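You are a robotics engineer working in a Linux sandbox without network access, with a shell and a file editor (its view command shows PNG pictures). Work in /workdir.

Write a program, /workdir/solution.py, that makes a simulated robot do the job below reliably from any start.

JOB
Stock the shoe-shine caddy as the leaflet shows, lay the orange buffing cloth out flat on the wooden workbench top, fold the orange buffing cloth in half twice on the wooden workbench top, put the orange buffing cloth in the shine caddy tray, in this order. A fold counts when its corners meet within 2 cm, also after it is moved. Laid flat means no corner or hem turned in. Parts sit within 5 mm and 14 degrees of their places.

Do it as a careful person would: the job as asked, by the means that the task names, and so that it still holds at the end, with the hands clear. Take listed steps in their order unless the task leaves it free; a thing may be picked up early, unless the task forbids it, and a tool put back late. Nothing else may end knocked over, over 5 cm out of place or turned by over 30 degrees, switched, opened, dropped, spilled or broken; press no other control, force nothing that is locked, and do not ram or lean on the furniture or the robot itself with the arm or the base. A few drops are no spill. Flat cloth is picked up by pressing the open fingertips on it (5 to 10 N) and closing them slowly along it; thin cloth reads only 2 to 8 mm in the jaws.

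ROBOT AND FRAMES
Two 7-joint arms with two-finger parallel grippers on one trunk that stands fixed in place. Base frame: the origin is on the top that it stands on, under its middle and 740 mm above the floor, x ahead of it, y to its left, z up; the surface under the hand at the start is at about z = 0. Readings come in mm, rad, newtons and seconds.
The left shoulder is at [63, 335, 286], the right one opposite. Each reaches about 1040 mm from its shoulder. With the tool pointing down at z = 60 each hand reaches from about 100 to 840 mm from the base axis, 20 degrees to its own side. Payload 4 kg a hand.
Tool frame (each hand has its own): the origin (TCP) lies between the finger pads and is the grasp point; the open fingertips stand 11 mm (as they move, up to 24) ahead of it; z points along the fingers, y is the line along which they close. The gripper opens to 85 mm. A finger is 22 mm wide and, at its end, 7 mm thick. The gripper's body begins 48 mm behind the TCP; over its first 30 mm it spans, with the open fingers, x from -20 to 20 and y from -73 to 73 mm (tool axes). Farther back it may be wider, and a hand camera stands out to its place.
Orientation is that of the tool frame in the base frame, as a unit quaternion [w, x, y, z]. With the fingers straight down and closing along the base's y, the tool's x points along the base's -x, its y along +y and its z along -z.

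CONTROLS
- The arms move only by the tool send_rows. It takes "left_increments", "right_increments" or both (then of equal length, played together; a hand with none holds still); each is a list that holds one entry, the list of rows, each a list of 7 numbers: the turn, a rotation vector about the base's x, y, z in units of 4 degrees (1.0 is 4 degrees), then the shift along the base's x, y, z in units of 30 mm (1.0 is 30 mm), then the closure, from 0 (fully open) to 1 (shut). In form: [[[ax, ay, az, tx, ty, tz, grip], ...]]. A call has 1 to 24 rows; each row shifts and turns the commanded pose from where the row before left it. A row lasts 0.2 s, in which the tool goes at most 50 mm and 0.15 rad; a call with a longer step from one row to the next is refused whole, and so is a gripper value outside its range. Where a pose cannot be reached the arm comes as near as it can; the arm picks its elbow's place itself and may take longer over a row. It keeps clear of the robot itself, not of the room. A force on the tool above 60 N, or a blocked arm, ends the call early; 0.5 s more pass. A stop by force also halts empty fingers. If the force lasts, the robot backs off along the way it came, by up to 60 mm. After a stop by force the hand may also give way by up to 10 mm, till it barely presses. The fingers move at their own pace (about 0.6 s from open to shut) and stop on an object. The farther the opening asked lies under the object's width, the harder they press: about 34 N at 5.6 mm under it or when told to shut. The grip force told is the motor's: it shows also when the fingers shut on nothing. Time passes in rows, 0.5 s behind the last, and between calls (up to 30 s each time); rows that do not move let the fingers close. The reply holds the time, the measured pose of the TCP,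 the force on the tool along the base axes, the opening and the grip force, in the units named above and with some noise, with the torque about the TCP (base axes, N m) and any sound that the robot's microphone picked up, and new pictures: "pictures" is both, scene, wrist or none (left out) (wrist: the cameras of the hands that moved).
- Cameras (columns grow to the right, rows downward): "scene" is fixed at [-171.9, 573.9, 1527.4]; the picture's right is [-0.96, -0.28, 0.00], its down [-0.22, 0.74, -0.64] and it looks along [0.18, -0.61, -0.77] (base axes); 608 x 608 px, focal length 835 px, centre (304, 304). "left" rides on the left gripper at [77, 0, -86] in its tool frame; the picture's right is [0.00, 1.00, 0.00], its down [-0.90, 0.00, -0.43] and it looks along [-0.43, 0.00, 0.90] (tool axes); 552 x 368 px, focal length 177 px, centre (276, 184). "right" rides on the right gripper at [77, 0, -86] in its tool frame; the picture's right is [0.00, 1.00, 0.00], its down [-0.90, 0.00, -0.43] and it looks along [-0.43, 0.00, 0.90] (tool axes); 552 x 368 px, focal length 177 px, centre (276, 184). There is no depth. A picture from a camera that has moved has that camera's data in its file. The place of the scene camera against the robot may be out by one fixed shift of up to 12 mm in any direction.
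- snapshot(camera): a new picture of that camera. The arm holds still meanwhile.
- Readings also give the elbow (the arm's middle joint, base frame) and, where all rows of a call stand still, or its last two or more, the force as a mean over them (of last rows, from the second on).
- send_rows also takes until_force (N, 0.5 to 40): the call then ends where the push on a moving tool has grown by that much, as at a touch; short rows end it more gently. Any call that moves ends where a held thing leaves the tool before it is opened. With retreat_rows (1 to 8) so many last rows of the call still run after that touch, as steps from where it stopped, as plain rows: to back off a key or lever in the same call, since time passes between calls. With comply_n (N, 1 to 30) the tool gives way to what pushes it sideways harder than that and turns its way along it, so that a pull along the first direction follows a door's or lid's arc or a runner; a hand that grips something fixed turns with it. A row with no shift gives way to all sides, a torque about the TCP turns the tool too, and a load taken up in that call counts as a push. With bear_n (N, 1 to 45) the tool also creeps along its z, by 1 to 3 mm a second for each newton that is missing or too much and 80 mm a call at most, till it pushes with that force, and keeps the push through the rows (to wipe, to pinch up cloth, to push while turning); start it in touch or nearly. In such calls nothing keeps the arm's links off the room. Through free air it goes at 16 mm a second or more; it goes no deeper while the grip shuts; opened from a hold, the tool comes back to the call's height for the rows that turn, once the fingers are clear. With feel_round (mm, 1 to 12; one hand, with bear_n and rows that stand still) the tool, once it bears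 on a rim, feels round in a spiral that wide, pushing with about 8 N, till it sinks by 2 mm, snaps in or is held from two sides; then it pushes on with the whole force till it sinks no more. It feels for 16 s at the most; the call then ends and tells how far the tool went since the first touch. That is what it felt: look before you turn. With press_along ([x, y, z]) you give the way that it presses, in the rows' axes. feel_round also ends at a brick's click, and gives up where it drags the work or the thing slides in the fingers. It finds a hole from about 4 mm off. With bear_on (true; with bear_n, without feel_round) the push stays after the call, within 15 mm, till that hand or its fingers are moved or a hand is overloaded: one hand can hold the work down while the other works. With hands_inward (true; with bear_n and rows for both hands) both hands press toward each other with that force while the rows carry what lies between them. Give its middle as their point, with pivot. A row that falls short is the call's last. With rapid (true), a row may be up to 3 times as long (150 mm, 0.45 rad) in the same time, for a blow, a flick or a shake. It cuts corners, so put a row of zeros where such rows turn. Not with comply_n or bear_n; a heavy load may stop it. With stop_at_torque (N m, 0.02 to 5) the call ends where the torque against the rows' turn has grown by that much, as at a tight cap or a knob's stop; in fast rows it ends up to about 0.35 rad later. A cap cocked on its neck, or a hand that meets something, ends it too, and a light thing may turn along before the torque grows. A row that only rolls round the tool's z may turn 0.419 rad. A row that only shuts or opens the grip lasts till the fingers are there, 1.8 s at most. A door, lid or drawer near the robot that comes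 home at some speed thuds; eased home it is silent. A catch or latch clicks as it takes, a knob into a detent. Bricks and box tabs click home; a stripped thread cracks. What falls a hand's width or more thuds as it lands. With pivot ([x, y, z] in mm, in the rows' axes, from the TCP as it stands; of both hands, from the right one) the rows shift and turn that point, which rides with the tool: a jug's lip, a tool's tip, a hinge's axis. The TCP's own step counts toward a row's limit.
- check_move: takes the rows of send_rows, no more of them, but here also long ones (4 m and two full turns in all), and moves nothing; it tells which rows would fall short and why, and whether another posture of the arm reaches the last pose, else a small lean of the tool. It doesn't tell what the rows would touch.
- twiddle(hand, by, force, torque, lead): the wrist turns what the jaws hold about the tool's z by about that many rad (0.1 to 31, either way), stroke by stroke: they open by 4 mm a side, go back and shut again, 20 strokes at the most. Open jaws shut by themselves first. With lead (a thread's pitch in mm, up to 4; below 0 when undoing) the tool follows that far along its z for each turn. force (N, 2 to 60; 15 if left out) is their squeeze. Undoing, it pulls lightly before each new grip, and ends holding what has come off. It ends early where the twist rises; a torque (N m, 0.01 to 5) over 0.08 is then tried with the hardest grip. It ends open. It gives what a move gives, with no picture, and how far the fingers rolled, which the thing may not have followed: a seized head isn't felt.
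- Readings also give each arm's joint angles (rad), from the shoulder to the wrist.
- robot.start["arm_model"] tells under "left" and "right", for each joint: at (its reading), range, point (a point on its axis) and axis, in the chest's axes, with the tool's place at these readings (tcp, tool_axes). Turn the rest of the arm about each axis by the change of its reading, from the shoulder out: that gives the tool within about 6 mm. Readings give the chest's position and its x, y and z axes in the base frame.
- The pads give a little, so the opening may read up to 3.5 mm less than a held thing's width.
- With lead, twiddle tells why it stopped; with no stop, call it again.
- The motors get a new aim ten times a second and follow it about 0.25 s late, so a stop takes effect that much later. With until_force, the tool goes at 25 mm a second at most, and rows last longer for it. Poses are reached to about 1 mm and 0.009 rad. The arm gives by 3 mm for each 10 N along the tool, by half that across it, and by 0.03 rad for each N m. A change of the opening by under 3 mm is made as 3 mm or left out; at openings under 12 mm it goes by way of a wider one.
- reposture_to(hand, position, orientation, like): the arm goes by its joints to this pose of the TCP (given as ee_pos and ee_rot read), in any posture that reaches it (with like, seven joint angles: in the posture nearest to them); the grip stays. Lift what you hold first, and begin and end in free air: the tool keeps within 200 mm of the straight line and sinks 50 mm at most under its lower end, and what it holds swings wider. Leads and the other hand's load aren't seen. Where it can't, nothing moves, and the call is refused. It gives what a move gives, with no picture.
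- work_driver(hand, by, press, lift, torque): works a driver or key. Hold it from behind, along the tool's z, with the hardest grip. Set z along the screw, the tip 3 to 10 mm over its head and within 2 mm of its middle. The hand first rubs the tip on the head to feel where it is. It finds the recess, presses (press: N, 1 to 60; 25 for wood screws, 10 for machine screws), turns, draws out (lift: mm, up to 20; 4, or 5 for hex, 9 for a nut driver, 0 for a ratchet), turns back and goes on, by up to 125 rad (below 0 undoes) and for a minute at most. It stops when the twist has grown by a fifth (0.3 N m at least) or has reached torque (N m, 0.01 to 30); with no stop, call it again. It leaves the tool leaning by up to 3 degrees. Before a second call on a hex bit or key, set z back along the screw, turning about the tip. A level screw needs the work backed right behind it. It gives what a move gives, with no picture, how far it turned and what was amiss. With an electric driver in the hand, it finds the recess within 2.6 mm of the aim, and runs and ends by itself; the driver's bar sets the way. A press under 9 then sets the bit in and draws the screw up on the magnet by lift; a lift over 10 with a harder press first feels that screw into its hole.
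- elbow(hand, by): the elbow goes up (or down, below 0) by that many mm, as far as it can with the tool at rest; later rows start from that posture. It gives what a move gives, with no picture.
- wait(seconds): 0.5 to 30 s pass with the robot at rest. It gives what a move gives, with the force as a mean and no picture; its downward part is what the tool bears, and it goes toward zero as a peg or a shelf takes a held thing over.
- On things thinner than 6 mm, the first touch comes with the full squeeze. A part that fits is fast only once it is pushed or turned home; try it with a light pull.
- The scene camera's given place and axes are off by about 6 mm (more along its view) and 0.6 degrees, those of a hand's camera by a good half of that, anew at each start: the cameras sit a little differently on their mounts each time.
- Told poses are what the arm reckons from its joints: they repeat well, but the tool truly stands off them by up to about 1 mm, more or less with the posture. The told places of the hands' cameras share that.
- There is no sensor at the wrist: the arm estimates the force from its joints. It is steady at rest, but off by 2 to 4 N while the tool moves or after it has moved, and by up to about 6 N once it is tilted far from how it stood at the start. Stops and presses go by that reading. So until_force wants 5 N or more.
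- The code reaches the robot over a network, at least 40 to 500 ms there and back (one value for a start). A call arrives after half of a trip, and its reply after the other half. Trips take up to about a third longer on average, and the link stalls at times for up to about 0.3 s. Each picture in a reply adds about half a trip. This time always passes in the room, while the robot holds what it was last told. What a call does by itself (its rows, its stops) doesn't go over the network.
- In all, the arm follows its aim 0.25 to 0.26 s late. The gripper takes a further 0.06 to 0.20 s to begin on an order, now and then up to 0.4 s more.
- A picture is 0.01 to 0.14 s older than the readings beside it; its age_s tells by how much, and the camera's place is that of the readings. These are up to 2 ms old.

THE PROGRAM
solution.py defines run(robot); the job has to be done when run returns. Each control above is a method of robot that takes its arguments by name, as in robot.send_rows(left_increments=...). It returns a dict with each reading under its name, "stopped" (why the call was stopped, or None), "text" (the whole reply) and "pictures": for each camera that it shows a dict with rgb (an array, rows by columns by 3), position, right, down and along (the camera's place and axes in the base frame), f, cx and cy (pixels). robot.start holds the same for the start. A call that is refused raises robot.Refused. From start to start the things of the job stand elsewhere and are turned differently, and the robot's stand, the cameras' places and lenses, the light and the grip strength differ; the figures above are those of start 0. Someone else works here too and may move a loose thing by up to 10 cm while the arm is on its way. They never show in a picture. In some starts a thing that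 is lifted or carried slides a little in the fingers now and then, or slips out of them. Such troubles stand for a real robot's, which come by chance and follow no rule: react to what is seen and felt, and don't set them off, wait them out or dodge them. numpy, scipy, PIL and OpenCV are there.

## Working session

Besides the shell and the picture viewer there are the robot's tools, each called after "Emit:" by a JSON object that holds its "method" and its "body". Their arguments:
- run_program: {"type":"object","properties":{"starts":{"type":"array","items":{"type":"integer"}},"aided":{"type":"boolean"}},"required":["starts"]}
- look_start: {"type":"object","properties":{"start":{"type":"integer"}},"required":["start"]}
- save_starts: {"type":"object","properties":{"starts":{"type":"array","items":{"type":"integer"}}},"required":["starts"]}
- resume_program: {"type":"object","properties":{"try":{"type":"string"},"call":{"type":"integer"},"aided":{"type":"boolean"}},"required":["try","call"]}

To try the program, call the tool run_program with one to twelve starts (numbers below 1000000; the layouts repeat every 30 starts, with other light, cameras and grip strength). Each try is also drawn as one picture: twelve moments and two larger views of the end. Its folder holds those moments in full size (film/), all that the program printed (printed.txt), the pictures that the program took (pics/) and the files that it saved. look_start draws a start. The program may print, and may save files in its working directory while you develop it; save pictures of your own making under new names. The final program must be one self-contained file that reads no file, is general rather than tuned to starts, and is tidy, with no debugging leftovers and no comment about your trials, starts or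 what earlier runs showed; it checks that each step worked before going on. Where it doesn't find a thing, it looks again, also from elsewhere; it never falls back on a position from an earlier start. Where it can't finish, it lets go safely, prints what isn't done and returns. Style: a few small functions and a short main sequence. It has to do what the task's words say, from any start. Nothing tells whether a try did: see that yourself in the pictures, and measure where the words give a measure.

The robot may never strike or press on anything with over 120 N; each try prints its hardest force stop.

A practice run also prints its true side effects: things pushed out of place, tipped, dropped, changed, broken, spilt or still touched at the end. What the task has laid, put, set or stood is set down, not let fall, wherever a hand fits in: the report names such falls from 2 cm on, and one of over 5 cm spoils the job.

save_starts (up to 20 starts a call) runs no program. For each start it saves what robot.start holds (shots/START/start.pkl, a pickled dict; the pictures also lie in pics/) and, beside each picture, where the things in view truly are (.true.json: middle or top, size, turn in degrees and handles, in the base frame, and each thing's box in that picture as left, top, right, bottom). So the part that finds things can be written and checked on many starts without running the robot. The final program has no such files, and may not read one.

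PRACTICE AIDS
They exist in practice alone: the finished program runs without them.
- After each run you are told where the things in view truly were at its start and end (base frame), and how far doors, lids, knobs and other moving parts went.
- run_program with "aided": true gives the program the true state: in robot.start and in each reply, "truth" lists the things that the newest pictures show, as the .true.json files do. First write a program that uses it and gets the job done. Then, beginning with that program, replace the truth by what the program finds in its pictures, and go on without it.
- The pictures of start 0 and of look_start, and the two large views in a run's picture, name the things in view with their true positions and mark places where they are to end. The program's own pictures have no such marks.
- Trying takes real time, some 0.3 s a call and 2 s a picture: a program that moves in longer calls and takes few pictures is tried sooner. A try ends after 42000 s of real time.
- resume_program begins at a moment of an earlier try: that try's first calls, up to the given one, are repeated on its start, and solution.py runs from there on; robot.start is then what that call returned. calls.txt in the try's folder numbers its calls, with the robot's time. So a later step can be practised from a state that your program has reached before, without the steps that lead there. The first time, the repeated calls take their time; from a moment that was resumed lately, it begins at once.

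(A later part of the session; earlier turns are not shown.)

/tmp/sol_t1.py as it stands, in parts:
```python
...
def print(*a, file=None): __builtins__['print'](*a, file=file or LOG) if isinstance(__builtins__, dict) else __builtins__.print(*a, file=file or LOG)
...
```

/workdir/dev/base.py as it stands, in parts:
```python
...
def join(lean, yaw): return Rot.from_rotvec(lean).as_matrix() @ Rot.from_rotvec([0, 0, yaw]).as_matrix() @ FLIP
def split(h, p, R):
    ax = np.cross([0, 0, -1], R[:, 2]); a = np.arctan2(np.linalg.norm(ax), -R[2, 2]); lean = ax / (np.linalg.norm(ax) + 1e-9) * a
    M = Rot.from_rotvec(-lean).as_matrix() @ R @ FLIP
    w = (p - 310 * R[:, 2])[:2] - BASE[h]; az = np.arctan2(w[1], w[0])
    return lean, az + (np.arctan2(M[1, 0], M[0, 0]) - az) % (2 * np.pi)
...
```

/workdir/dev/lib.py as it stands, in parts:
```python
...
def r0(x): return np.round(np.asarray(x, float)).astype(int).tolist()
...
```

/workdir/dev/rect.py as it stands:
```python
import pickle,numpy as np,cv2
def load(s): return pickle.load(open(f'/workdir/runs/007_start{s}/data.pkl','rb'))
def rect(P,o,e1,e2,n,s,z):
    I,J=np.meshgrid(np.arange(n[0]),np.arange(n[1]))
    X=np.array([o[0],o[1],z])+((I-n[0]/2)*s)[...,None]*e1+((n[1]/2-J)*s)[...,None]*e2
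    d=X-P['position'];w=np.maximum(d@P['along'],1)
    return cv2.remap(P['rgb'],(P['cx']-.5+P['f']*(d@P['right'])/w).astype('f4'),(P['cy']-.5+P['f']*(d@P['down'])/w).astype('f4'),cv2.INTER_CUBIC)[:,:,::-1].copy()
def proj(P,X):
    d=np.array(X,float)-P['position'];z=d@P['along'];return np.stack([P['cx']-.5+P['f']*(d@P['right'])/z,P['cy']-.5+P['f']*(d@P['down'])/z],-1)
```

```bash
cd /workdir/dev; cat p4_stock.py p4b_leaflet.py; echo; echo -----; cat lib.py; echo ----; cat mock.py; echo ----; cat t_fold.py
```

```text
# ---------------------------------------------------------------- stocking the caddy

SLAB = Solid([0, 0, -500], [3000, 3000, 500])
SHY = 2.5  # a part is planned to stand so far over what it is set on
SPINS = np.radians(np.arange(0, 360, 10))


def caddy_views(hand, caddy, solids):
    return [look_from(hand, caddy.world(place), caddy.yaw + turned, solids, high=turned > 4)
            for place, turned in (((30, -70, 190), 4.5), ((60, -110, 160), 3.1), ((20, -130, 180), 1.8), ((170, -20, 260), 3.1))]


def survey(hands):
    """Looks the bench over, finds what stands on it and calibrates the right hand's camera."""
    hand, solids, views = hands[1], robot_solids(hands), []
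    move({hand: hand.eased(at_height(hand.pos, 400), hand.rot, solids)[:2] for hand in hands})
    stand_by(hands[0])
    for x, y, yaw in ((300, -620, 1.6), (300, -250, 3.1), (230, -100, 3.1), (480, -420, 2.4), (150, -700, 2.2), (330, 0, 3.8)):
        views.append(look_from(hand, np.array([x, y, 430.0]), yaw, solids, high=True))
        wood = wood_tone(views)
        caddy = len(views) > 2 and find_caddy(views, wood)
        leaflet = caddy and find_leaflet(views, wood, caddy.yaw)
        if leaflet:
            break
    else:
        raise Unfinished('the caddy and the leaflet are not both to be seen')
    hand.mount, caddy, quality = calibrate(caddy_views(hand, caddy, Bench(hands, views, wood, caddy, leaflet).solids), caddy)
    require(quality > 0.3, 'the wells of the caddy are not to be made out')
    for view in views:
        view.remount(hand.mount)
    return Bench(hands, views, wood, caddy, find_leaflet(views, wood, caddy.yaw) or leaflet)


def look_for_caddy(hand, bench):
    """Brings the place of the caddy, and of the parts in it, up to date if it has been moved."""
    old = bench.caddy
    views = [look_from(hand, old.world([u, 40, 380]), old.yaw + turned, bench.solids, high=True) for u, turned in ((0, 4.5), (120, 3.3))]
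    caddy, quality = fit_frame(old, caddy_edges(), views, 8, (6, 5, 4, 3, 2, 2))
    note('caddy', caddy, old, quality)
    if quality < 0.3 or np.linalg.norm(caddy.world(WELLS) - old.world(WELLS), axis=1).max() > 1.6:
        caddy = find_caddy(views, bench.wood) or caddy
        bench.caddy, quality = fit_frame(caddy, caddy_edges(), caddy_views(hand, caddy, bench.solids), 4, (5, 4, 3, 2, 2, 1.5))
        note('caddy', bench.caddy, old, quality)
        require(quality > 0.25, 'the caddy is not to be seen')
        bench.furnish(bench.leaflet, [Part(part.kind, bench.caddy.world(old.local(part.foot)), part.axis)
                                      if in_caddy(old, part.foot) else part for part in bench.parts])


def note_parts(bench, views, near=None, mistaken=()):
    """Brings the places of the loose parts up to date from these views. Returns the parts that are seen."""
    placed, found = [part for part in bench.parts if seated(part, bench.caddy)], []
    for kind in KINDS:
        if kind not in [part.kind for part in placed]:
            found += filter(None, [find_part(kind, views, bench, [*placed, *found, *mistaken], near)])
    note('close' if near is not None else 'parts', found, views)
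    bench.furnish(bench.leaflet, found + [part for part in bench.parts if part.kind not in [new.kind for new in found]])
    return found


def find_parts(hand, bench, mistaken):
    """Looks over the bench round the caddy till the places of all parts are known."""
    for place in ((190, 0), (60, 20), (330, 60), (200, 200), (-180, 120)):
        if len(bench.parts) < len(KINDS):
            views = [look_from(hand, bench.frame.world([*np.add(place, (u, v)), 320]), bench.frame.yaw + np.pi - v / 300,
                               bench.solids, high=v > 0) for u, v in ((0, 70), (-70, -15), (0, -100))]
            note_parts(bench, views, mistaken=mistaken)


def locate(hand, bench, kind):
    """The part as it is seen from two sides close by, and the two views.

    It is sought where it was last seen, then in its well, and then wherever a new search seems to show it.
    """
    mistaken = []
    for count, turns in enumerate(((1.2, -1.2), (0.9, -0.6), (1.6, -1.5)) * 3):
        if count % 2 == 0:
            find_parts(hand, bench, mistaken)
        guess = bench.part(kind) or Part(kind, bench.caddy.world(kind.well), UP)
        middle = guess.at(kind.mark[0])
        views = [look_from(hand, at_height(middle, 165), bearing(hand.shoulder - middle) + turned, bench.solids, turned > 0)
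                 for turned in turns]
        bench.furnish(bench.leaflet, bench.others(kind))
        note_parts(bench, views, middle)
        if bench.part(kind):
            return bench.part(kind), views
        mistaken += [guess] if count > 1 else []
    raise Unfinished(f'the {kind.name} is not to be seen')


def seated(part, caddy):
    off = part.foot - caddy.world(part.kind.well)
    return np.hypot(*off[:2]) < 3.5 and abs(off[2]) < 5 and part.axis[2] > np.cos(0.17)


def grasp_on(part, spin, pitch, depth):
    """The pose that holds a part so far in from the fingertips, pitched against its axis and spun about it."""
    rot = part.axes @ pointing(spin, pitch)
    return part.at(part.kind.grip) - (tip_ahead(part.kind.width) - depth) * rot[..., 2], rot


def best_spins(hand, pos, rot, gaps, back, solids, least):
    """The indices and the merits of the best of these poses, which have to leave room also so far back."""
    room = np.min([hand.room(pos + share * back, rot, gap, solids) for gap in gaps for share in (0, 0.2, 1)], axis=0)
    merit = 30 * np.log(np.clip(room, 0.1, 4 * least) / least) + np.minimum(hand.posture(pos, rot)[2], 25) - 30 * arccos(-rot[:, 2, 2])
    return [(k, merit[k]) for k in np.argsort(-merit) if room[k] > least][:8]


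def transfers_for(hand, part, goal, solids, opening):
    """The ways to take a part to its goal, best first, as (grasp, pose over the goal)."""
    kind, found = part.kind, []
    pitches = np.radians(range(-30, 31, 6) if kind.flat else range(-90, 91, 15))
    for pitch, depth in product(pitches, (7, 4.5, 2) if kind.flat else (16, 10, 5)):
        take, give = (grasp_on(place, SPINS, pitch, depth) for place in (part, goal))
        takes = best_spins(hand, *take, (kind.width, opening), -70 * take[1][..., 2], solids, 2.5)
        gives = best_spins(hand, *give, (kind.width + 5,), 60 * UP, solids, 1.0) if takes else []
        twists = [hand.posture(*poses)[1][:, 6] for poses in (take, give)]
        found += [(a + b + 3 * min(depth, 12) - 15 * abs(pitch) - 8 * abs(twists[0][i] - twists[1][j]),
                   (SPINS[i], pitch, depth), (give[0][j], give[1][j])) for (i, a), (j, b) in product(takes, gives)]
    return [transfer[1:] for transfer in sorted(found, key=lambda transfer: -transfer[0])]


def carry_way(hand, part, take, give, solids):
    """The lowest way on which the hand and the part in it clear everything, or None."""
    held = (part.at(np.linspace(12, part.kind.length - 12, 3)) - take[0]) @ take[1]
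    for up in (45, 75, 110, 150, 200):
        way = [(at_height(pos, max(take[0][2], give[0][2]) + up), rot) for pos, rot in (take, give)]
        pos, rot = poses_along(hand, way)
        if min(hand.room(pos, rot, part.kind.width, solids).min(),
               clearance(held @ rot.transpose(0, 2, 1) + pos[:, None], part.kind.width / 2, solids).min()) > 8:
            return way + [(give[0] + 32 * UP, give[1])]
    return None


def reach_for(hand, part, goals, solids):
    """Takes the open hand before the part, so that the arm can bring it to one of the goals. Returns the plan."""
    for goal, opening in product(goals, part.kind.width + np.array([28, 10])):
        tried = 0
        for grasp, give in transfers_for(hand, part, goal, solids, opening)[:60]:
            take = grasp_on(part, *grasp)
            way = tried < 4 and carry_way(hand, part, take, give, solids)
            if way:
                tried, hand.opening = tried + 1, opening
                if (travel(hand, (take[0] - 70 * take[1][:, 2], take[1]), solids + [part.solid()], high=tried > 1)
                        and can_move(*[{hand: pose} for pose in [take] + way + [give]])):
                    note('plan', grasp, take, give, way)
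                    return grasp, way, goal
    return None


def pick_up(hand, bench, part, views, grasp):
    """Looks once more and takes the part. Returns it as it sits in the tool's frame, or None."""
    view, spread = hand.look(), [2, 2, 3, 0.08, 0.08, 0.08]
    alone, quality = fit_part(part, [view], bench.caddy, spread, (6, 4, 3, 2))
    seen = fit_part(part, views + [view], bench.caddy, spread, (5, 4, 3, 2, 2))[0]
    note('near', [alone, seen], [view], quality)
    if quality < 0.35:
        return None
    rot = turn(np.cross(part.axis, seen.axis)) @ hand.rot
    pos = seen.at(seen.kind.grip) - (tip_ahead(seen.kind.width) - grasp[2]) * rot[:, 2]
    if move({hand: (pos - 45 * rot[:, 2], rot)}, step=20) and move({hand: (pos, rot)}, step=5, until_force=10):
        grip([hand], 0)
        if abs(hand.gap - part.kind.width + 2) < 5:
            held = seen.placed(-hand.rot.T @ hand.pos, hand.rot.T)
            return Part(held.kind, held.foot * [1, 0, 1], held.axis * [1, 0, 1])
    return None


def seat(hand, bench, held, goal):
    """Sees how the part sits in the fingers, and lowers it to its goal, feeling for the well if it meets the rim."""
    view, expected = hand.look(), held.placed(hand.pos, hand.rot)
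    fits = [fit_part(Part(held.kind, expected.foot - slid * UP, expected.axis), [view], bench.caddy,
                     [1.2, 0.3, 3, 0.01, 0.04, 0.01], (9, 6, 4, 3, 2, 2), hand.rot) for slid in (-5, 0, 5, 10)]
    part, quality = max(fits, key=lambda fit: fit[1])
    note('held', [expected, part], [view], quality)
    part = part if quality > max(0.5, 0.12 + fit_part(expected, [view], bench.caddy, [1e-3] * 6, (2, 2, 2))[1]) else expected
    righted = turn(np.cross(part.axis, goal.axis))
    pos, rot = goal.foot - SHY * UP + righted @ (hand.pos - part.foot), righted @ hand.rot
    highest = pos[2] + max(expected.foot[2] - part.foot[2], 0) + 6
    if not move({hand: (pos + 18 * UP, rot)}, step=10):
        return
    move({hand: (pos - UP, rot)}, step=2, until_force=6)
    note('down', hand.pos - pos)
    if hand.pos[2] > highest and hand.gap > 10:
        grip([hand], 0, rows=2, bear_n=7, feel_round=4, press_along=[0, 0, -1])
        note('felt', hand.pos - pos)


def lay_bys(hand, bench, goal, solids):
    """Free places behind the caddy where a part can be put down and from which it can be taken to its goal."""
    kind, places = goal.kind, []
    for (u, z), v in product(((172, 12), (300, 0)), (-100, 0, 100)):
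        for axis in [UP] if kind.flat else heading(bench.caddy.yaw + np.radians([120, 180, 240])):
            middle = bench.caddy.world([u, v, z + SHY + min(kind.width, kind.length) / 2])
            place = Part(kind, middle - kind.length / 2 * axis, axis)
            if all(part.solid().distance(middle) > 65 for part in bench.parts):
                places.append((len(transfers_for(hand, place, goal, solids, kind.width + 28)), place))
    return [place for count, place in sorted(places, key=lambda place: -place[0])[:4] if count]


def stock(hand, bench, kind):
    """Puts a part in its well, by way of another place if need be, and goes on till it is seen to sit there."""
    for _ in range(8):
        part, views = locate(hand, bench, kind)
        if seated(part, bench.caddy):
            return
        well, others = Part(kind, bench.caddy.world(kind.well) + SHY * UP, UP), bench.others(kind)
        solids = [SLAB] + bench.standing + [other.solid() for other in others]
        plan = reach_for(hand, part, [well], solids) or reach_for(hand, part, lay_bys(hand, bench, well, solids), solids)
        if not plan:
            raise Unfinished(f'the hand cannot get at the {kind.name}')
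        grasp, way, goal = plan
        held = pick_up(hand, bench, part, views, grasp)
        if held and move(*[{hand: pose} for pose in way], step=25):
            seat(hand, bench, held, goal)
            bench.furnish(bench.leaflet, others + [goal])
        elif held:
            bench.furnish(bench.leaflet, others + [Part(kind, at_height(hand.pos, 12), UP)])
        grip([hand], max(hand.opening, kind.width + 5), rows=3)
        shift([hand], 70 * UP, step=12)
        look_for_caddy(hand, bench)
    raise Unfinished(f'the {kind.name} does not sit in its well')


def stock_caddy(hand, bench):
    """Puts each part in its well, and then makes sure of them all."""
    for kind in KINDS:
        with suppress(Unfinished):
            stock(hand, bench, kind)
    for kind in KINDS:
        stock(hand, bench, kind)
    rise([hand], bench.solids)


# ---------------------------------------------------------------- making room

def look_for_leaflet(hands, bench, guess):
    """Brings the leaflet's place up to date."""
    stand_by(hands[0])
    views = []
    for u in (-120, 60, -330, 200):
        views.append(look_from(hands[1], guess.world([u, -150, 400]), guess.yaw - np.pi / 2, bench.steady, high=True))
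        leaflet = find_leaflet(views, bench.wood, bench.frame.yaw)
        if leaflet:
            note('leaflet', leaflet, guess, views)
            return bench.furnish(leaflet, bench.parts)
    raise Unfinished('the leaflet is not to be seen')


def slides_of(hands, start, goal, solids):
    """The ways to set a hand's fingertips on an end of the leaflet's foot and slide it, the farthest first.

    Each is the hand, the leaflet's places on the way and the hand's poses there.
    """
    angle = wrapped(goal.yaw - start.yaw)
    angle *= abs(angle) > 0.25 or np.linalg.norm(goal.origin - start.origin) > 100  # a short slide hardly turns it
    states = np.linspace([*start.origin[:2], start.yaw], [*goal.origin[:2], start.yaw + angle], 21)
    places, found = [Frame(*state) for state in states], []
    for (hand, idle), (end, yaw), pitch in product((hands, hands[::-1]), ((-1, 0), (1, np.pi)), (0.4, 0.6)):
        rot = pointing(yaw, pitch)
        pos = [end * 195, 40, 2 + 11 * np.sin(pitch)] - tip_ahead(64) * rot[:, 2]
        poses = [(place.world(pos), place.axes @ rot) for place in places]
        rooms = list(takewhile(lambda room: room > 6, (hand.room(*pose, 64, solids + [idle.at_rest(), plate_of(place)])
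                                                       for place, pose in zip(places, poses))))
        if len(rooms) > 2:
            found.append((len(rooms) + min(min(rooms), 15) / 15 - 2 * pitch, hand, places[:len(rooms)], poses[:len(rooms)]))
    return [slide[1:] for slide in sorted(found, key=lambda slide: -slide[0])]


def slide_leaflet(hands, bench, goal, within):
    """Slides the leaflet by its foot to the goal, in as many goes as that takes."""
    place = bench.leaflet
    for _ in range(6):
        look_for_leaflet(hands, bench, place)
        if np.linalg.norm(bench.leaflet.origin - goal.origin) < within and abs(wrapped(bench.leaflet.yaw - goal.yaw)) < 0.3:
            return
        for hand, places, poses in slides_of(hands, bench.leaflet, goal, bench.steady):
            (pos, rot), hand.opening = poses[0], 64
            stand_by(hands[hand is hands[0]])
            if travel(hand, (pos + rot @ [12, 0, -100], rot), bench.solids, high=True) and can_move({hand: poses[0]}, {hand: poses[-1]}):
                break
        else:
            break
        if move({hand: (pos + 4 * UP, rot)}, step=12) and grip([hand], 64, rows=5, bear_n=13, press_along=[0, 0, -1]):
            place, (end, turned) = places[-1], poses[-1]
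            move({hand: (at_height(end, hand.pos[2]), turned)}, step=18)
        grip([hand], 70)
        for way in (12 * UP, hand.rot @ [6, 0, -50], hand.rot @ [6, 0, -50]):
            shift([hand], way, step=14)
        rise([hand], bench.steady + [plate_of(place)])
    raise Unfinished('the leaflet cannot be slid to its place')

-----
import pickle, sys, os
_src = ''.join(open(f'/workdir/dev/{p}.py').read() for p in ('p0_head','p1_view','p2_arm','p3_find','p4_stock','p4b_leaflet','p5_cloth'))
exec(_src)
def r0(x): return np.round(np.asarray(x, float)).astype(int).tolist()
def r1(x): return np.round(np.asarray(x, float), 1).tolist()
def note(*a): pass
import glob, json
from rect import load
class Stub:
    def __init__(s, n): s.start = pickle.load(open(f'/workdir/shots/{n}/start.pkl', 'rb'))
def truth_of(n):
    T = {}
    for f in glob.glob(f'/workdir/shots/{n}/pics/*.true.json'):
        t = json.load(open(f)); T.update({x['name']: x for x in (t if isinstance(t, list) else t.get('things'))})
    return T
def frame_of(t): return Frame(*t['centre'][:2], np.radians(t['yaw']))
LAYOUT_B = (2, 6, 12, 22, 24, 29)
def bench_of(n):
    m = n if n in (1,2,3,6,12,14,16,18,20,22,23,26) else 2 if n in LAYOUT_B else 1
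    D, T = load(m); hands = [Hand(Stub(n), s) for s in ('left', 'right')]
    v = [View(d['pic'], d['pos'], d['rot'] if np.shape(d['rot']) == (3, 3) else Rotation.from_quat(np.roll(d['rot'], -1)).as_matrix(), 85, np.zeros(6)) for d in D if d['side'] == 'right']
    return hands, Bench(hands, v, wood_tone(v), frame_of(T['wooden shine caddy']), frame_of(truth_of(n)['caddy leaflet']))
----
# smoke test: kinematic robot, pictures = stored picture warped over the bench plane
import sys,os,pickle,runpy,time,numpy as np,cv2
from scipy.spatial.transform import Rotation as Rot
sys.path.insert(0,'/workdir/dev');from rect import load
class Mock:
    class Refused(Exception):pass
    def __init__(s,n):
        s.start=pickle.load(open(f'/workdir/shots/{n}/start.pkl','rb'));s.D,s.T=load(n);s.start['truth']=list(s.T.values());s.S=dict(s.start);s.n=0
        s.cam={}
        for h in('left','right'):
            P=s.start['pictures'][h];R=s.rot(h);s.cam[h]={k:R.T@(P[k]-(np.array(s.S[h+'_ee_pos']) if k=='position' else 0)) for k in('position','right','down','along')}
    def rot(s,h): return Rot.from_quat(np.roll(s.S[h+'_ee_rot'],-1)).as_matrix()
    def rep(s): s.n+=1;s.S['time_s']=s.n;s.S['text']='';s.S['stopped']=None;return dict(s.S)
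    def send_rows(s,**k):
        for h in('left','right'):
            if h+'_increments' not in k: continue
            rows=k[h+'_increments'][0];assert 1<=len(rows)<=24
            import json;json.dumps(k)
            for r in rows:
                r=np.array(r);assert np.linalg.norm(r[3:6])*30<=50*(3 if k.get('rapid') else 1) and np.radians(np.linalg.norm(r[:3])*4)<=.15*(3 if k.get('rapid') else 1) and 0<=r[6]<=1,r
                s.S[h+'_ee_pos']=list(s.S[h+'_ee_pos']+r[3:6]*30);s.S[h+'_ee_rot']=list(np.roll(Rot.from_matrix(Rot.from_rotvec(np.radians(r[:3]*4)).as_matrix()@s.rot(h)).as_quat(),1))
                s.S[h+'_finger_gap']=max(85*(1-r[6]),float(os.environ.get('GAP',3)))
        return s.rep()
    def reposture_to(s,hand,position,orientation,like):
        import json;json.dumps([position,orientation,like])
        s.S[hand+'_ee_pos']=position;s.S[hand+'_ee_rot']=orientation;return s.rep()
    def elbow(s,hand,by): return s.rep()
    def wait(s,seconds): return s.rep()
    def check_move(s,**k): return {'text':'','stopped':None}
    def snapshot(s,camera):
        R=s.rot(camera);P=dict(s.start['pictures'][camera])
        for k,v in s.cam[camera].items(): P[k]=R@v+(np.array(s.S[camera+'_ee_pos']) if k=='position' else 0)
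        d=min((d for d in s.D if d['side']==camera),key=lambda d:np.linalg.norm(d['pic']['position']-P['position']))['pic']
        I,J=np.meshgrid(np.arange(552),np.arange(368));ray=((I-275.5)/P['f'])[...,None]*P['right']+((J-183.5)/P['f'])[...,None]*P['down']+P['along']
        X=P['position']+ray*(-P['position'][2]/np.minimum(ray[...,2:],-1e-3))-d['position'];w=np.maximum(X@d['along'],1)
        P['rgb']=cv2.remap(d['rgb'],(275.5+d['f']*(X@d['right'])/w).astype('f4'),(183.5+d['f']*(X@d['down'])/w).astype('f4'),1,borderMode=cv2.BORDER_REPLICATE)
        return {'pictures':{camera:P},'text':'taken','stopped':None,'truth':list(s.T.values())}
os.makedirs('/tmp/mock',exist_ok=True);os.chdir('/tmp/mock');t=time.time()
m=Mock(int(sys.argv[1]));runpy.run_path('/workdir/solution.py')['run'](m);print('calls',m.n,'cpu',round(time.time()-t))
----
# mock run of fold_once, fold_again, stow with an ideal cloth: python3 t_fold.py N [yaw]
import sys
s=''.join(open(f'/workdir/dev/{p}.py').read() for p in 'p0_head p1_view p2_arm p3_find p4_stock p4b_leaflet p5_cloth x_spy'.split())+'''
import time
C=CTX={}
def note(tag,x,*a):
    if tag=='carry': print(' carry',[h.side for h in x.poses],r0(C['b'].caddy.local(x.lane.origin)),r0(np.degrees(wrapped(x.lane.yaw-C['b'].caddy.yaw))),x.info,round(x.merit)); C['K']=x.lane.world([[-140,-147,3],[14,-147,3],[14,147,3],[-140,147,3]]); x.size=[157,294]
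    if tag=='at': print(' at',x,r0(C['b'].caddy.local(C['h'][1].pos)),r1(C['h'][1].posture(C['h'][1].pos,C['h'][1].rot)[1]))
    if tag=='at' and x=='f2': C['K']=a[0].world([[-269,-77,3],[-124,-77,3],[-124,77,3],[-269,77,3]])
_slide=slide
def slide(c):
    R=_slide(c); (h,(p,r)),=c.poses.items(); t=p+16*r[...,2]; C['K']=(C['K']-t[1]*[1,1,0])@R.T+t[-1]*[1,1,0]; print(' slide',h.side,r0(C['b'].brink.local(t[-1])),r0(np.degrees(bearing(R[:,0]))),round(c.merit),'lean',r1(arccos(-r[1,2,2]))); return R
_take=take_by_faces
def take_by_faces(h,ways,s): way=max(ways,key=lambda w:ease_of(h,w,s)); print(' take',r0(h.room(*map(np.array,zip(*way)),10,C['b'].solids)),r1(way[3][1][:,[0,2]].T@C['b'].brink.axes)); return _take(h,ways,s)
def find_cloth(h,b,g,height=525):
    v=look_down(h,b,g,height); K=C['K']; print('  look',r0(h[1].room(v.pos,v.rot,85,b.solids)),r1(v.rot[2]),v.sees(K.mean(0)+1.1*(K-K.mean(0))))
    return Sheet(np.concatenate([np.linspace(K[k-1],K[k],120,endpoint=False) for k in range(4)]))
def run(robot):
    spy=Spy(robot); hands=[Hand(spy,s) for s in ('left','right')]; b=survey(hands); C.update(bench=b,b=b,h=hands)
    b.furnish(Frame(*b.caddy.world([170,345,0])[:2],b.caddy.yaw),[Part(k,b.caddy.world(k.well),UP) for k in KINDS]); b.find_brink(-203); B=b.brink; measure_brink(hands,b); b.brink=B
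    C['K']=Frame(*b.middle[:2],b.caddy.yaw+YAW).world([[-157,-147,3],[157,-147,3],[157,147,3],[-157,147,3]]); t=time.process_time()
    r=fold_once(hands,b,find_cloth(hands,b,b.middle)); print('cpu',time.process_time()-t); stow(hands,b,*fold_again(hands,b,*r)); print('cpu',time.process_time()-t)
YAW=%s
''' % (sys.argv[2] if len(sys.argv)>2 else 0)
open('/tmp/sol_r.py','w').write(s)
exec(open('/workdir/dev/mock.py').read().replace('/workdir/solution.py','/tmp/sol_r.py'))
```

```bash
cd /workdir/dev; cp p5_cloth.py old_p5k.py; cp p2_arm.py old_p2k.py
cat > a57.py <<'E'
from lib import *
R=sys.argv[1]
rows=[]
for d in sorted(glob.glob(f'/workdir/runs/{R}_start*')):
    try: D=pickle.load(open(d+'/data.pkl','rb'))[0]
    except Exception: continue
    prev=None;cur=None
    for e in D:
        if e['tag']=='carry' and e.get('info') and e['info'].get('kind') in ('s','F'): cur=dict(s=d.split('start')[1],t=round(e['t']),k=e['info']['kind'],g0=e['gaps'],prev=prev,dist=r0(np.linalg.norm((e['K'][None]-e['tips'][:,None])[...,:2],axis=2).min(1)),own=np.linalg.norm(e['K'][None]-e['tips'][:,None],axis=2).argmin(1).tolist())
        elif e['tag']=='hang' and cur: cur['g1']=e['gaps']
        elif e['tag']=='laid' and cur: cur['g2']=e['gaps']
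        elif e['tag']=='flat':
            if cur: cur['open']=e['open'];cur['how']=e['how'];rows.append(cur);cur=None
            prev=e['open']
for r in sorted(rows,key=lambda r:min(r['g0'])): print(r['s'],r['t'],r['how'],r['g0'],r['g1'],r['g2'],r['dist'],r['own'],r['prev'],'->',r['open'])
E
python3 a57.py 057
```

```text
27 1887 Fx [2.9, 0.0] [2.9, 0.0] [2.9, 0.0] [32, 33] [2, 1] 0.84 -> 0.8
30 1047 sx [2.5, 0.0] [2.5, 0.0] [2.5, 0.0] [36, 10] [2, 3] 0.96 -> 0.89
30 2071 sx [0.0, 2.8] [0.0, 2.8] [0.0, 2.8] [39, 26] [2, 3] 0.68 -> 0.66
31 867 sx [2.8, 0.0] [2.8, 0.0] [2.8, 0.0] [25, 30] [0, 3] 0.94 -> 0.91
31 1294 sx [0.0, 2.8] [0.0, 2.8] [0.0, 2.8] [35, 26] [0, 1] 0.81 -> 0.79
36 2120 sx [0.0, 1.9] [0.0, 1.9] [0.0, 1.9] [32, 29] [3, 0] 0.94 -> 0.91
40 1958 sx [0.0, 2.3] [0.0, 2.3] [0.0, 2.3] [40, 15] [1, 2] 0.96 -> 0.91
42 1481 sx [3.2, 0.0] [3.2, 0.0] [3.2, 0.0] [36, 28] [0, 3] 0.44 -> 0.44
42 1527 sx [0.0, 3.6] [0.0, 3.6] [0.0, 3.6] [35, 52] [1, 2] 0.44 -> 0.44
42 2128 sx [0.0, 3.2] [0.0, 3.2] [0.0, 3.2] [39, 11] [2, 1] 0.71 -> 0.69
27 1484 s [0.8, 2.4] [0.0, 2.4] [0.0, 2.4] [28, 33] [3, 0] 0.86 -> 0.43
30 2272 sx [0.8, 9.2] [0.0, 2.8] [0.0, 2.8] [29, 17] [2, 3] 0.73 -> 0.32
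33 602 s [2.9, 0.8] [2.9, 0.4] [2.5, 0.4] [1, 30] [2, 1] 0.46 -> 0.91
40 2220 s [2.8, 1.2] [2.8, 0.7] [2.8, 0.7] [21, 26] [2, 1] 0.92 -> 0.95
27 573 s [4.0, 1.6] [4.0, 1.6] [4.0, 1.6] [27, 35] [1, 3] 0.38 -> 0.42
27 2111 s [1.6, 2.4] [1.6, 2.4] [1.6, 2.4] [13, 31] [3, 0] 0.89 -> 0.9
27 2247 F [1.6, 2.4] [1.6, 2.4] [1.6, 2.4] [33, 32] [1, 0] 0.94 -> 0.79
32 637 s [2.6, 1.6] [2.6, 1.6] [2.6, 1.6] [26, 29] [2, 1] 0.56 -> 0.95
32 873 s [1.6, 2.6] [1.3, 2.9] [1.3, 2.9] [119, 127] [0, 2] 0.98 -> 0.52
34 825 s [3.6, 1.6] [3.6, 1.6] [3.6, 1.6] [0, 28] [0, 3] 0.61 -> 0.8
30 1538 s [1.7, 2.8] [1.1, 2.8] [1.1, 2.8] [33, 17] [1, 0] 0.85 -> 0.82
27 937 s [1.9, 1.9] [1.9, 1.9] [1.9, 1.9] [11, 8] [3, 0] 0.71 -> 0.8
27 1105 s [1.9, 2.4] [1.9, 2.4] [1.9, 2.4] [11, 34] [3, 0] 0.79 -> 0.77
27 1281 s [2.9, 1.9] [2.9, 1.9] [2.4, 1.9] [14, 26] [3, 1] 0.53 -> 0.49
34 899 s [2.4, 1.9] [2.4, 2.4] [2.4, 2.4] [24, 23] [3, 2] 0.8 -> 0.9
36 691 s [2.9, 1.9] [2.9, 1.9] [2.9, 1.9] [34, 29] [0, 1] 0.62 -> 0.9
36 1962 s [4.5, 1.9] [4.8, 1.9] [4.5, 1.9] [21, 31] [0, 1] 0.51 -> 0.49
36 2044 s [1.9, 2.6] [1.9, 2.6] [1.9, 2.6] [20, 17] [1, 2] 0.49 -> 0.94
31 676 s [2.0, 2.8] [2.0, 2.8] [2.0, 2.8] [76, 21] [3, 0] 0.32 -> 0.75
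42 1269 s [2.0, 2.3] [0.0, 2.3] [0.0, 2.3] [30, 28] [1, 0] 0.98 -> 0.32
42 1582 s [6.0, 2.0] [4.0, 2.0] [4.0, 2.0] [34, 33] [0, 3] 0.44 -> 0.75
42 2174 s [2.3, 2.0] [2.9, 2.0] [2.9, 2.0] [28, 14] [0, 3] 0.69 -> 0.78
8 845 s [2.0, 3.1] [2.0, 3.1] [2.0, 3.1] [69, 39] [3, 1] 0.37 -> 0.58
33 782 s [2.1, 4.0] [2.1, 2.5] [2.1, 2.5] [30, 30] [1, 0] 0.94 -> 0.94
40 1449 s [2.1, 2.3] [2.1, 2.3] [2.1, 2.3] [30, 22] [0, 3] 0.93 -> 0.92
40 751 s [2.3, 3.7] [0.5, 3.7] [0.5, 3.7] [27, 2] [3, 2] 0.74 -> 0.33
40 1765 s [2.3, 3.2] [2.3, 2.8] [2.3, 2.8] [30, 14] [3, 0] 0.85 -> 0.9
42 557 s [8.5, 2.3] [2.9, 2.3] [2.9, 2.3] [29, 24] [0, 3] 0.46 -> 0.93
42 1039 s [6.4, 2.3] [3.6, 2.3] [3.6, 2.3] [17, 43] [2, 1] 0.37 -> 0.69
42 1108 s [2.3, 2.3] [2.3, 2.3] [2.3, 2.3] [23, 20] [0, 3] 0.69 -> 0.9
42 1342 s [2.3, 12.3] [2.9, 3.6] [2.9, 3.2] [9, 34] [1, 0] 0.32 -> 0.46
42 1403 s [2.3, 2.9] [2.3, 2.9] [2.3, 2.9] [43, 22] [1, 0] 0.46 -> 0.44
42 1648 s [4.0, 2.3] [3.6, 2.3] [3.6, 2.3] [17, 33] [3, 2] 0.75 -> 0.86
42 1984 s [2.3, 2.3] [2.3, 2.9] [2.3, 2.9] [35, 27] [1, 0] 0.72 -> 0.7
27 644 s [2.4, 2.9] [2.4, 2.9] [2.4, 2.9] [33, 28] [2, 0] 0.42 -> 0.43
27 789 s [2.4, 3.5] [2.4, 3.5] [2.4, 3.5] [1, 51] [1, 2] 0.66 -> 0.65
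27 1354 s [2.4, 3.2] [2.4, 3.2] [2.4, 3.2] [24, 30] [1, 2] 0.49 -> 0.86
27 1555 s [3.5, 2.4] [3.2, 2.4] [3.2, 2.4] [31, 20] [2, 3] 0.43 -> 0.78
31 751 s [2.4, 2.4] [2.4, 2.4] [2.4, 2.4] [21, 25] [0, 3] 0.75 -> 0.94
31 1027 s [4.8, 2.4] [2.8, 2.4] [2.8, 2.4] [32, 27] [0, 3] 0.94 -> 0.92
31 1522 F [2.4, 2.8] [2.4, 2.8] [2.4, 2.8] [26, 23] [0, 3] 0.81 -> 0.62
31 1590 s [2.4, 3.6] [2.4, 3.6] [2.4, 3.6] [31, 1] [1, 0] 0.62 -> 0.67
31 1718 s [2.4, 2.4] [1.6, 2.4] [1.6, 2.4] [36, 25] [3, 2] 0.67 -> 0.72
31 1844 s [2.4, 3.2] [2.4, 0.0] [2.4, 0.0] [28, 23] [1, 0] 0.73 -> 0.33
8 920 s [2.4, 2.4] [2.4, 2.4] [2.4, 2.4] [17, 29] [0, 2] 0.58 -> 0.93
30 810 s [3.6, 2.5] [3.6, 2.5] [3.6, 2.5] [5, 33] [3, 0] 0.48 -> 0.67
30 878 s [2.5, 2.5] [2.8, 2.5] [2.8, 2.5] [28, 30] [0, 1] 0.67 -> 0.92
30 1399 s [11.2, 2.5] [3.1, 2.0] [3.1, 2.0] [28, 34] [3, 2] 0.63 -> 0.79
30 1761 s [2.5, 2.5] [2.5, 2.5] [2.5, 2.5] [23, 29] [1, 2] 0.69 -> 0.91
30 1941 s [2.5, 2.5] [2.5, 2.5] [2.5, 2.5] [22, 27] [3, 0] 0.97 -> 0.94
30 2118 s [2.5, 2.5] [2.0, 2.5] [2.0, 2.5] [23, 35] [1, 2] 0.66 -> 0.72
32 942 s [9.0, 2.6] [9.0, 2.6] [9.0, 2.6] [23, 21] [2, 0] 0.52 -> 0.94
32 2238 s [2.6, 4.5] [2.6, 4.5] [2.6, 4.5] [92, 35] [2, 1] 0.33 -> 0.3
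36 873 s [2.6, 2.6] [2.6, 2.6] [2.6, 2.6] [24, 32] [1, 2] 0.92 -> 0.94
36 1811 s [4.5, 2.6] [4.5, 1.9] [4.5, 1.9] [77, 107] [1, 3] 0.46 -> 0.47
30 746 s [8.1, 2.8] [7.3, 2.8] [7.3, 2.8] [22, 4] [1, 3] 0.37 -> 0.48
30 1695 F [3.6, 2.8] [3.6, 2.8] [3.6, 2.8] [15, 26] [3, 0] 0.84 -> 0.69
31 1156 F [2.8, 5.2] [2.4, 2.4] [2.4, 2.4] [34, 24] [2, 3] 0.94 -> 0.81
31 1994 s [2.8, 9.6] [2.8, 10.8] [2.8, 10.4] [31, 21] [0, 1] 0.51 -> 0.79
40 618 s [5.3, 2.8] [4.4, 2.3] [3.9, 2.3] [8, 19] [1, 0] 0.49 -> 0.69
40 1129 s [2.8, 7.6] [2.8, 2.3] [2.8, 2.3] [11, 15] [1, 0] 0.4 -> 0.71
40 2121 F [2.8, 4.4] [2.8, 2.8] [2.8, 2.3] [30, 21] [0, 3] 0.96 -> 0.87
27 1723 sx [2.9, 2.9] [2.9, 0.0] [2.9, 0.0] [12, 32] [0, 1] 0.42 -> 0.4
27 1982 s [2.9, 3.2] [1.9, 3.2] [1.9, 3.2] [31, 35] [1, 2] 0.82 -> 0.88
34 755 s [3.6, 2.9] [4.0, 2.9] [4.0, 2.9] [38, 10] [2, 1] 0.4 -> 0.61
36 620 s [2.9, 3.2] [2.6, 3.2] [2.6, 3.2] [14, 25] [2, 0] 0.33 -> 0.62
36 1742 s [6.1, 2.9] [6.1, 2.9] [6.1, 2.9] [76, 100] [1, 3] 0.46 -> 0.46
36 1888 s [2.9, 6.1] [2.9, 2.6] [2.9, 2.6] [18, 31] [0, 1] 0.47 -> 0.51
42 918 s [2.9, 3.6] [2.9, 3.6] [2.9, 3.6] [117, 26] [2, 3] 1.0 -> 0.26
42 1910 s [4.4, 2.9] [3.2, 2.3] [3.2, 2.3] [22, 34] [1, 0] 0.62 -> 0.72
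42 2058 s [2.9, 6.8] [2.9, 2.0] [2.9, 2.0] [45, 3] [0, 3] 0.7 -> 0.71
30 1211 s [3.1, 3.1] [3.6, 3.1] [3.6, 3.1] [51, 2] [0, 2] 0.33 -> 0.3
30 1334 s [3.1, 10.9] [3.1, 10.1] [3.1, 10.1] [67, 6] [0, 2] 0.38 -> 0.63
27 718 s [3.2, 3.5] [3.2, 2.9] [3.2, 2.9] [3, 30] [1, 2] 0.43 -> 0.66
27 1775 s [3.5, 3.2] [2.4, 3.2] [2.4, 3.2] [25, 36] [3, 0] 0.4 -> 0.83
31 1399 s [3.2, 9.2] [3.2, 2.0] [2.8, 2.0] [16, 27] [2, 3] 0.81 -> 0.81
33 534 s [3.6, 3.2] [3.2, 3.2] [3.2, 3.2] [46, 26] [0, 3] 0.41 -> 0.46
42 1848 s [3.2, 4.4] [2.9, 4.4] [2.9, 4.4] [25, 29] [2, 1] 0.39 -> 0.62
27 864 s [3.5, 4.0] [3.5, 4.5] [3.5, 4.5] [4, 41] [1, 2] 0.65 -> 0.71
34 1070 s [4.0, 3.6] [2.4, 2.4] [2.4, 2.4] [27, 26] [0, 3] 0.94 -> 0.92
32 562 s [3.8, 4.5] [3.5, 4.5] [3.5, 4.5] [70, 19] [0, 3] 0.37 -> 0.56
36 1593 s [5.8, 3.8] [5.1, 3.8] [5.1, 3.8] [65, 34] [2, 3] 0.4 -> 0.44
36 1670 s [5.8, 3.8] [5.1, 3.8] [5.1, 3.8] [93, 52] [1, 3] 0.44 -> 0.46
40 815 s [4.4, 3.9] [4.4, 3.7] [3.9, 3.7] [16, 6] [3, 2] 0.33 -> 0.34
40 893 s [3.9, 3.9] [3.9, 3.9] [3.9, 3.9] [55, 5] [3, 2] 0.34 -> 0.31
40 1632 F [4.8, 3.9] [2.1, 3.9] [2.1, 3.9] [19, 9] [1, 2] 0.95 -> 0.82
31 2104 s [4.0, 5.2] [3.6, 2.8] [3.2, 3.2] [22, 31] [3, 0] 0.8 -> 0.94
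31 1922 s [8.8, 4.8] [8.8, 4.8] [8.8, 4.8] [25, 44] [1, 3] 0.33 -> 0.51
40 1303 s [4.8, 4.8] [2.8, 3.7] [2.8, 3.7] [23, 9] [3, 2] 0.8 -> 0.85
30 669 s [10.4, 6.4] [4.8, 0.0] [4.8, 0.0] [28, 16] [1, 3] 0.33 -> 0.37
```

```bash
cd /workdir; grep -h "at grip" runs/057_start*/log.txt | cut -c1-150; for s in 32; do grep -n "leant\|force" runs/057_start$s/log.txt | head; done; cat dev/show.sh
```

```text
  at grip [4, 0, 4] [[-287, 76, 6], [-282, 75, 1], [19, 71, -1], [17, 73, 8]] 306 2.6
  at grip [4, 3, 4] [[27, 4, 8], [24, 4, 6], [29, -1, 9], [-55, 7, 3]] 84 3.2
  at grip [5, 0, 5] [[26, 75, 4], [-269, 68, 5], [-273, 63, 1], [25, 66, -3]] 299 2.9
  at grip [3, -1, 5] [[31, -1, 10], [26, -11, 8], [24, -6, 7], [28, 0, 10]] 11 4.0
  at grip [3, -5, 4] [[27, 60, 0], [23, 66, 7], [-285, 59, 18], [-281, 55, 12]] 313 2.9
  at grip [4, -2, 4] [[28, 4, 10], [30, -1, 10], [26, -1, 8], [22, -1, 7]] 9 4.0
  at grip [4, 6, 4] [[21, 81, 0], [-271, 80, 5], [-270, 80, 11], [17, 84, 8]] 291 3.2
  at grip [5, 4, 4] [[29, 2, 9], [27, 1, 7], [27, 0, 7], [32, 2, 9]] 6 3.8
  at grip [3, -1, 5] [[26, 54, -26], [-249, 79, 4], [-259, 72, 2], [26, 68, -20]] 287 2.3
  at grip [4, 0, 5] [[17, 73, -14], [15, 69, -5], [-290, 67, 3], [-290, 68, 1]] 308 2.4
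  at grip [4, -2, 5] [[28, 0, 10], [26, 5, 9], [18, -1, 7], [18, -1, 6]] 11 4.1
55:  ! 826.5 the left upper arm leant on something, up to 94 N
57:  ! 829.8 the left upper arm leant on something, up to 63 N
# show.sh RUN start t0 t1 [q]
awk -v a=$3 -v b=$4 '{ if ($1=="#") { if (on) print } else { on = ($2>=a && $2<=b); if (on) print } }' /workdir/runs/$1_start$2/moves.txt | if [ -z "$5" ]; then sed 's/ q\[[^]]*\]//g'; else cat; fi | sed 's/, /,/g' | cut -c1-260
```

```bash
cd /workdir/dev; cat > seq2.py <<'E'
import pickle,glob,sys
for d in sorted(glob.glob(f'/workdir/runs/{sys.argv[1]}_start*')):
    try: D=pickle.load(open(d+'/data.pkl','rb'))[0]
    except Exception: continue
    E=[e for e in D if 'how' in e]
    print(d.split('start')[1],' '.join((f"[{n+1}]" if n%5==4 else '')+f"{e['how']}{round(100*e['open'])}" for n,e in enumerate(E)))
E
python3 seq2.py 057; bash show.sh 057 32 795 835 q
```

```text
27 d38 s42 s43 s66 [5]s65 s71 s80 w79 s77 [10]w53 s49 s86 w86 s43 [15]s78 w86 w42 sx40 s83 [20]w84 w84 Fx80 w82 w82 [25]s88 w89 s90 w94 w94 [30]F79
30 d33 s37 s48 s67 [5]s92 w96 w96 sx89 w21 [10]d33 s30 d38 s63 s79 [15]w85 s82 w85 w84 F69 [20]s91 w97 t97 s94 w94 [25]t68 sx66 s72 w73 w73 [30]sx32
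31 d26 d32 s75 s94 [5]w94 sx91 w95 w94 s92 [10]w94 w94 F81 w81 sx79 [15]w81 s81 w81 F62 s67 [20]w67 s72 w73 s33 s51 [25]s79 w80 s94 w95 t97 [30]t99
32 d37 s56 s95 w96 [5]t98 t98 s52 s94 w94 [10]t98 t98 f151 slid50 slid50 [15]f226 slid26 slid26 slid26 slid26 [20]f317 d21 d22 d21 d19 [25]d21 d17 d19 d21 d20 [30]d23 d22 d33 s30
33 d41 s46 s91 w93 [5]w94 s94 w95 t98 t99 [10]f151 slid51 slid50 slid49 f227 [15]slid27 slid27 f326
34 d24 d40 s61 s80 [5]s90 w93 w94 s92 w98 [10]t98 t98 f151 slid50 slid50 [15]f226 slid27 slid27 f326
35 
36 d30 d33 s62 s90 [5]w92 w92 s94 t96 t98 [10]t98 f150 slid50 slid49 f225 [15]slid26 slid26 slid27 f315 d18 [20]d24 d40 s44 s46 s46 [25]s47 s51 s49 s94 sx91 [30]w91 t93 t94
37 
40 d30 d49 s69 w74 [5]s33 s34 s31 d27 d29 [10]d40 s71 w80 w80 s85 [15]w93 w93 s92 w93 w95 [20]t95 F82 w85 s90 w95 [25]t96 t96 sx91 w93 t97 [30]t96 F87 w92 s95 w95
42 d46 s93 w94 t99 [5]t100 f150 slid51 slid49 f234 [10]s26 d37 s69 s90 w98 [15]w98 s32 s46 s44 sx44 [20]sx44 s75 s86 w31 d39 [25]s62 s72 s70 s71 sx69 [30]s78 w87
8 d26 d26 d37 s58 [5]s93 w96 w96 t97 t98 [10]f152 slid50 slid50 f226 slid27 [15]slid26 f326
331 799.6 swing<get_ready repo   r[315.7,-196.2,333.9] F[2,0,0] g0.0 q[0.5,-0.0,-0.0,1.8,0.0,1.4,0.3]
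#   ! refused reposture_to it found no way there; nothing moved
332 799.6 can_move<swing chec  
333 805.7 swing<get_ready send   l[458.6,-14.2,344.4] F[0,0,0] g0.0 q[0.9,0.5,0.4,1.0,-0.2,1.6,-0.9]
334 806.9 swing<get_ready send   l[507.0,-15.9,332.3] F[0,0,-1] g0.0 q[0.9,0.7,0.5,0.9,-0.3,1.7,-1.2]
335 806.9 can_move<get_ready chec  
336 809.7 press_on<pinch_up send   l[506.7,-17.1,28.2] F[0,0,0] g40.0 q[0.9,0.9,0.4,1.4,-0.5,0.9,-1.1] r[316.0,-195.3,28.1] F[3,1,0] g40.0 q[0.5,0.6,-0.0,2.4,0.0,0.2,0.2]
337 811.1 press_on<pinch_up send {'bear_n': 8}  l[507.4,-18.0,23.7] F[-1,1,7] g40.3 q[0.9,0.9,0.4,1.4,-0.5,0.9,-1.1] r[316.0,-195.2,23.9] F[1,1,9] g40.0 q[0.5,0.6,-0.0,2.4,0.0,0.2,0.2]
338 815.0 stroke<pinch_up send {'bear_n': 8}  l[508.7,-18.6,25.3] F[0,1,8] g2.6 q[0.9,0.9,0.4,1.4,-0.5,0.9,-1.1] r[316.0,-195.1,25.5] F[2,1,8] g2.6 q[0.5,0.6,-0.0,2.4,0.0,0.2,0.2]
339 816.0 pinch_up<lay_down send   l[507.1,-16.4,34.6] F[1,0,-1] g2.6 q[0.9,0.9,0.4,1.4,-0.4,0.9,-1.1] r[315.8,-195.2,38.1] F[3,0,0] g2.6 q[0.5,0.5,-0.0,2.4,0.0,0.3,0.2]
#   carry t816 rl lane [-405,299] -180 m 226 0.6 gaps [2.6,2.6]
340 819.3 lay_down<fold_once send   l[582.0,-121.3,175.4] F[-1,0,-2] g2.6 q[0.9,0.7,0.3,1.5,-0.6,0.4,-1.0] r[396.4,-305.8,174.6] F[1,1,-1] g2.6 q[0.7,0.2,0.2,2.4,1.0,0.7,-0.6]
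#   ! 820.2 left hand short: row 1
341 820.2 raise_elbow<lay_down elbo {'by': 60}  l[581.6,-121.2,174.7] F[-1,0,-2] g2.6 q[0.9,0.7,0.3,1.5,-0.6,0.4,-1.0]
342 822.1 lay_down<fold_once send   l[582.5,-120.6,175.4] F[-1,0,-2] g2.6 q[0.9,0.7,0.3,1.5,-0.6,0.4,-1.0] r[396.9,-305.6,174.4] F[2,1,0] g2.6 q[0.7,0.2,0.2,2.4,1.0,0.7,-0.6]
343 822.1 look<note snap {'camera': 'right'} 
#   ! 826.5 the left upper arm leant on something,up to 94 N
#   ! 826.5 stopped in row 18 (left hand): the arm was blocked (upper arm on something outside); the commanded pose is now the measured one
344 826.5 lay_down<fold_once send  STOP l[443.2,8.6,59.4] F[2,5,-5] g2.6 q[0.3,0.7,-0.5,2.3,-0.5,-0.4,-0.8] r[261.7,-170.5,57.4] F[2,0,-1] g2.6 q[1.3,0.6,-0.0,2.4,0.9,0.7,-1.4]
345 826.5 look<note snap {'camera': 'right'} 
#   ! 829.8 the left upper arm leant on something,up to 63 N
346 829.8 lay_down<fold_once send   l[441.9,5.6,60.2] F[0,0,-2] g36.5 q[0.3,0.7,-0.5,2.3,-0.5,-0.4,-0.8] r[262.0,-170.6,57.5] F[2,0,-1] g36.5 q[1.3,0.6,-0.0,2.4,0.9,0.7,-1.4]
347 831.0 lay_down<fold_once send   l[441.2,5.0,97.3] F[-1,0,-2] g36.5 q[0.3,0.6,-0.5,2.2,-0.6,-0.3,-0.8] r[261.9,-170.4,93.9] F[2,0,0] g36.5 q[1.2,0.5,-0.1,2.3,0.8,0.8,-1.3]
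348 833.6 rise<let_go send   l[441.0,4.7,309.0] F[0,0,-2] g36.5 q[0.8,0.1,0.2,1.9,-0.3,0.5,-1.2] r[260.8,-170.8,309.8] F[1,1,0] g36.5 q[1.1,0.0,-0.2,2.0,0.5,1.4,-0.7]
```

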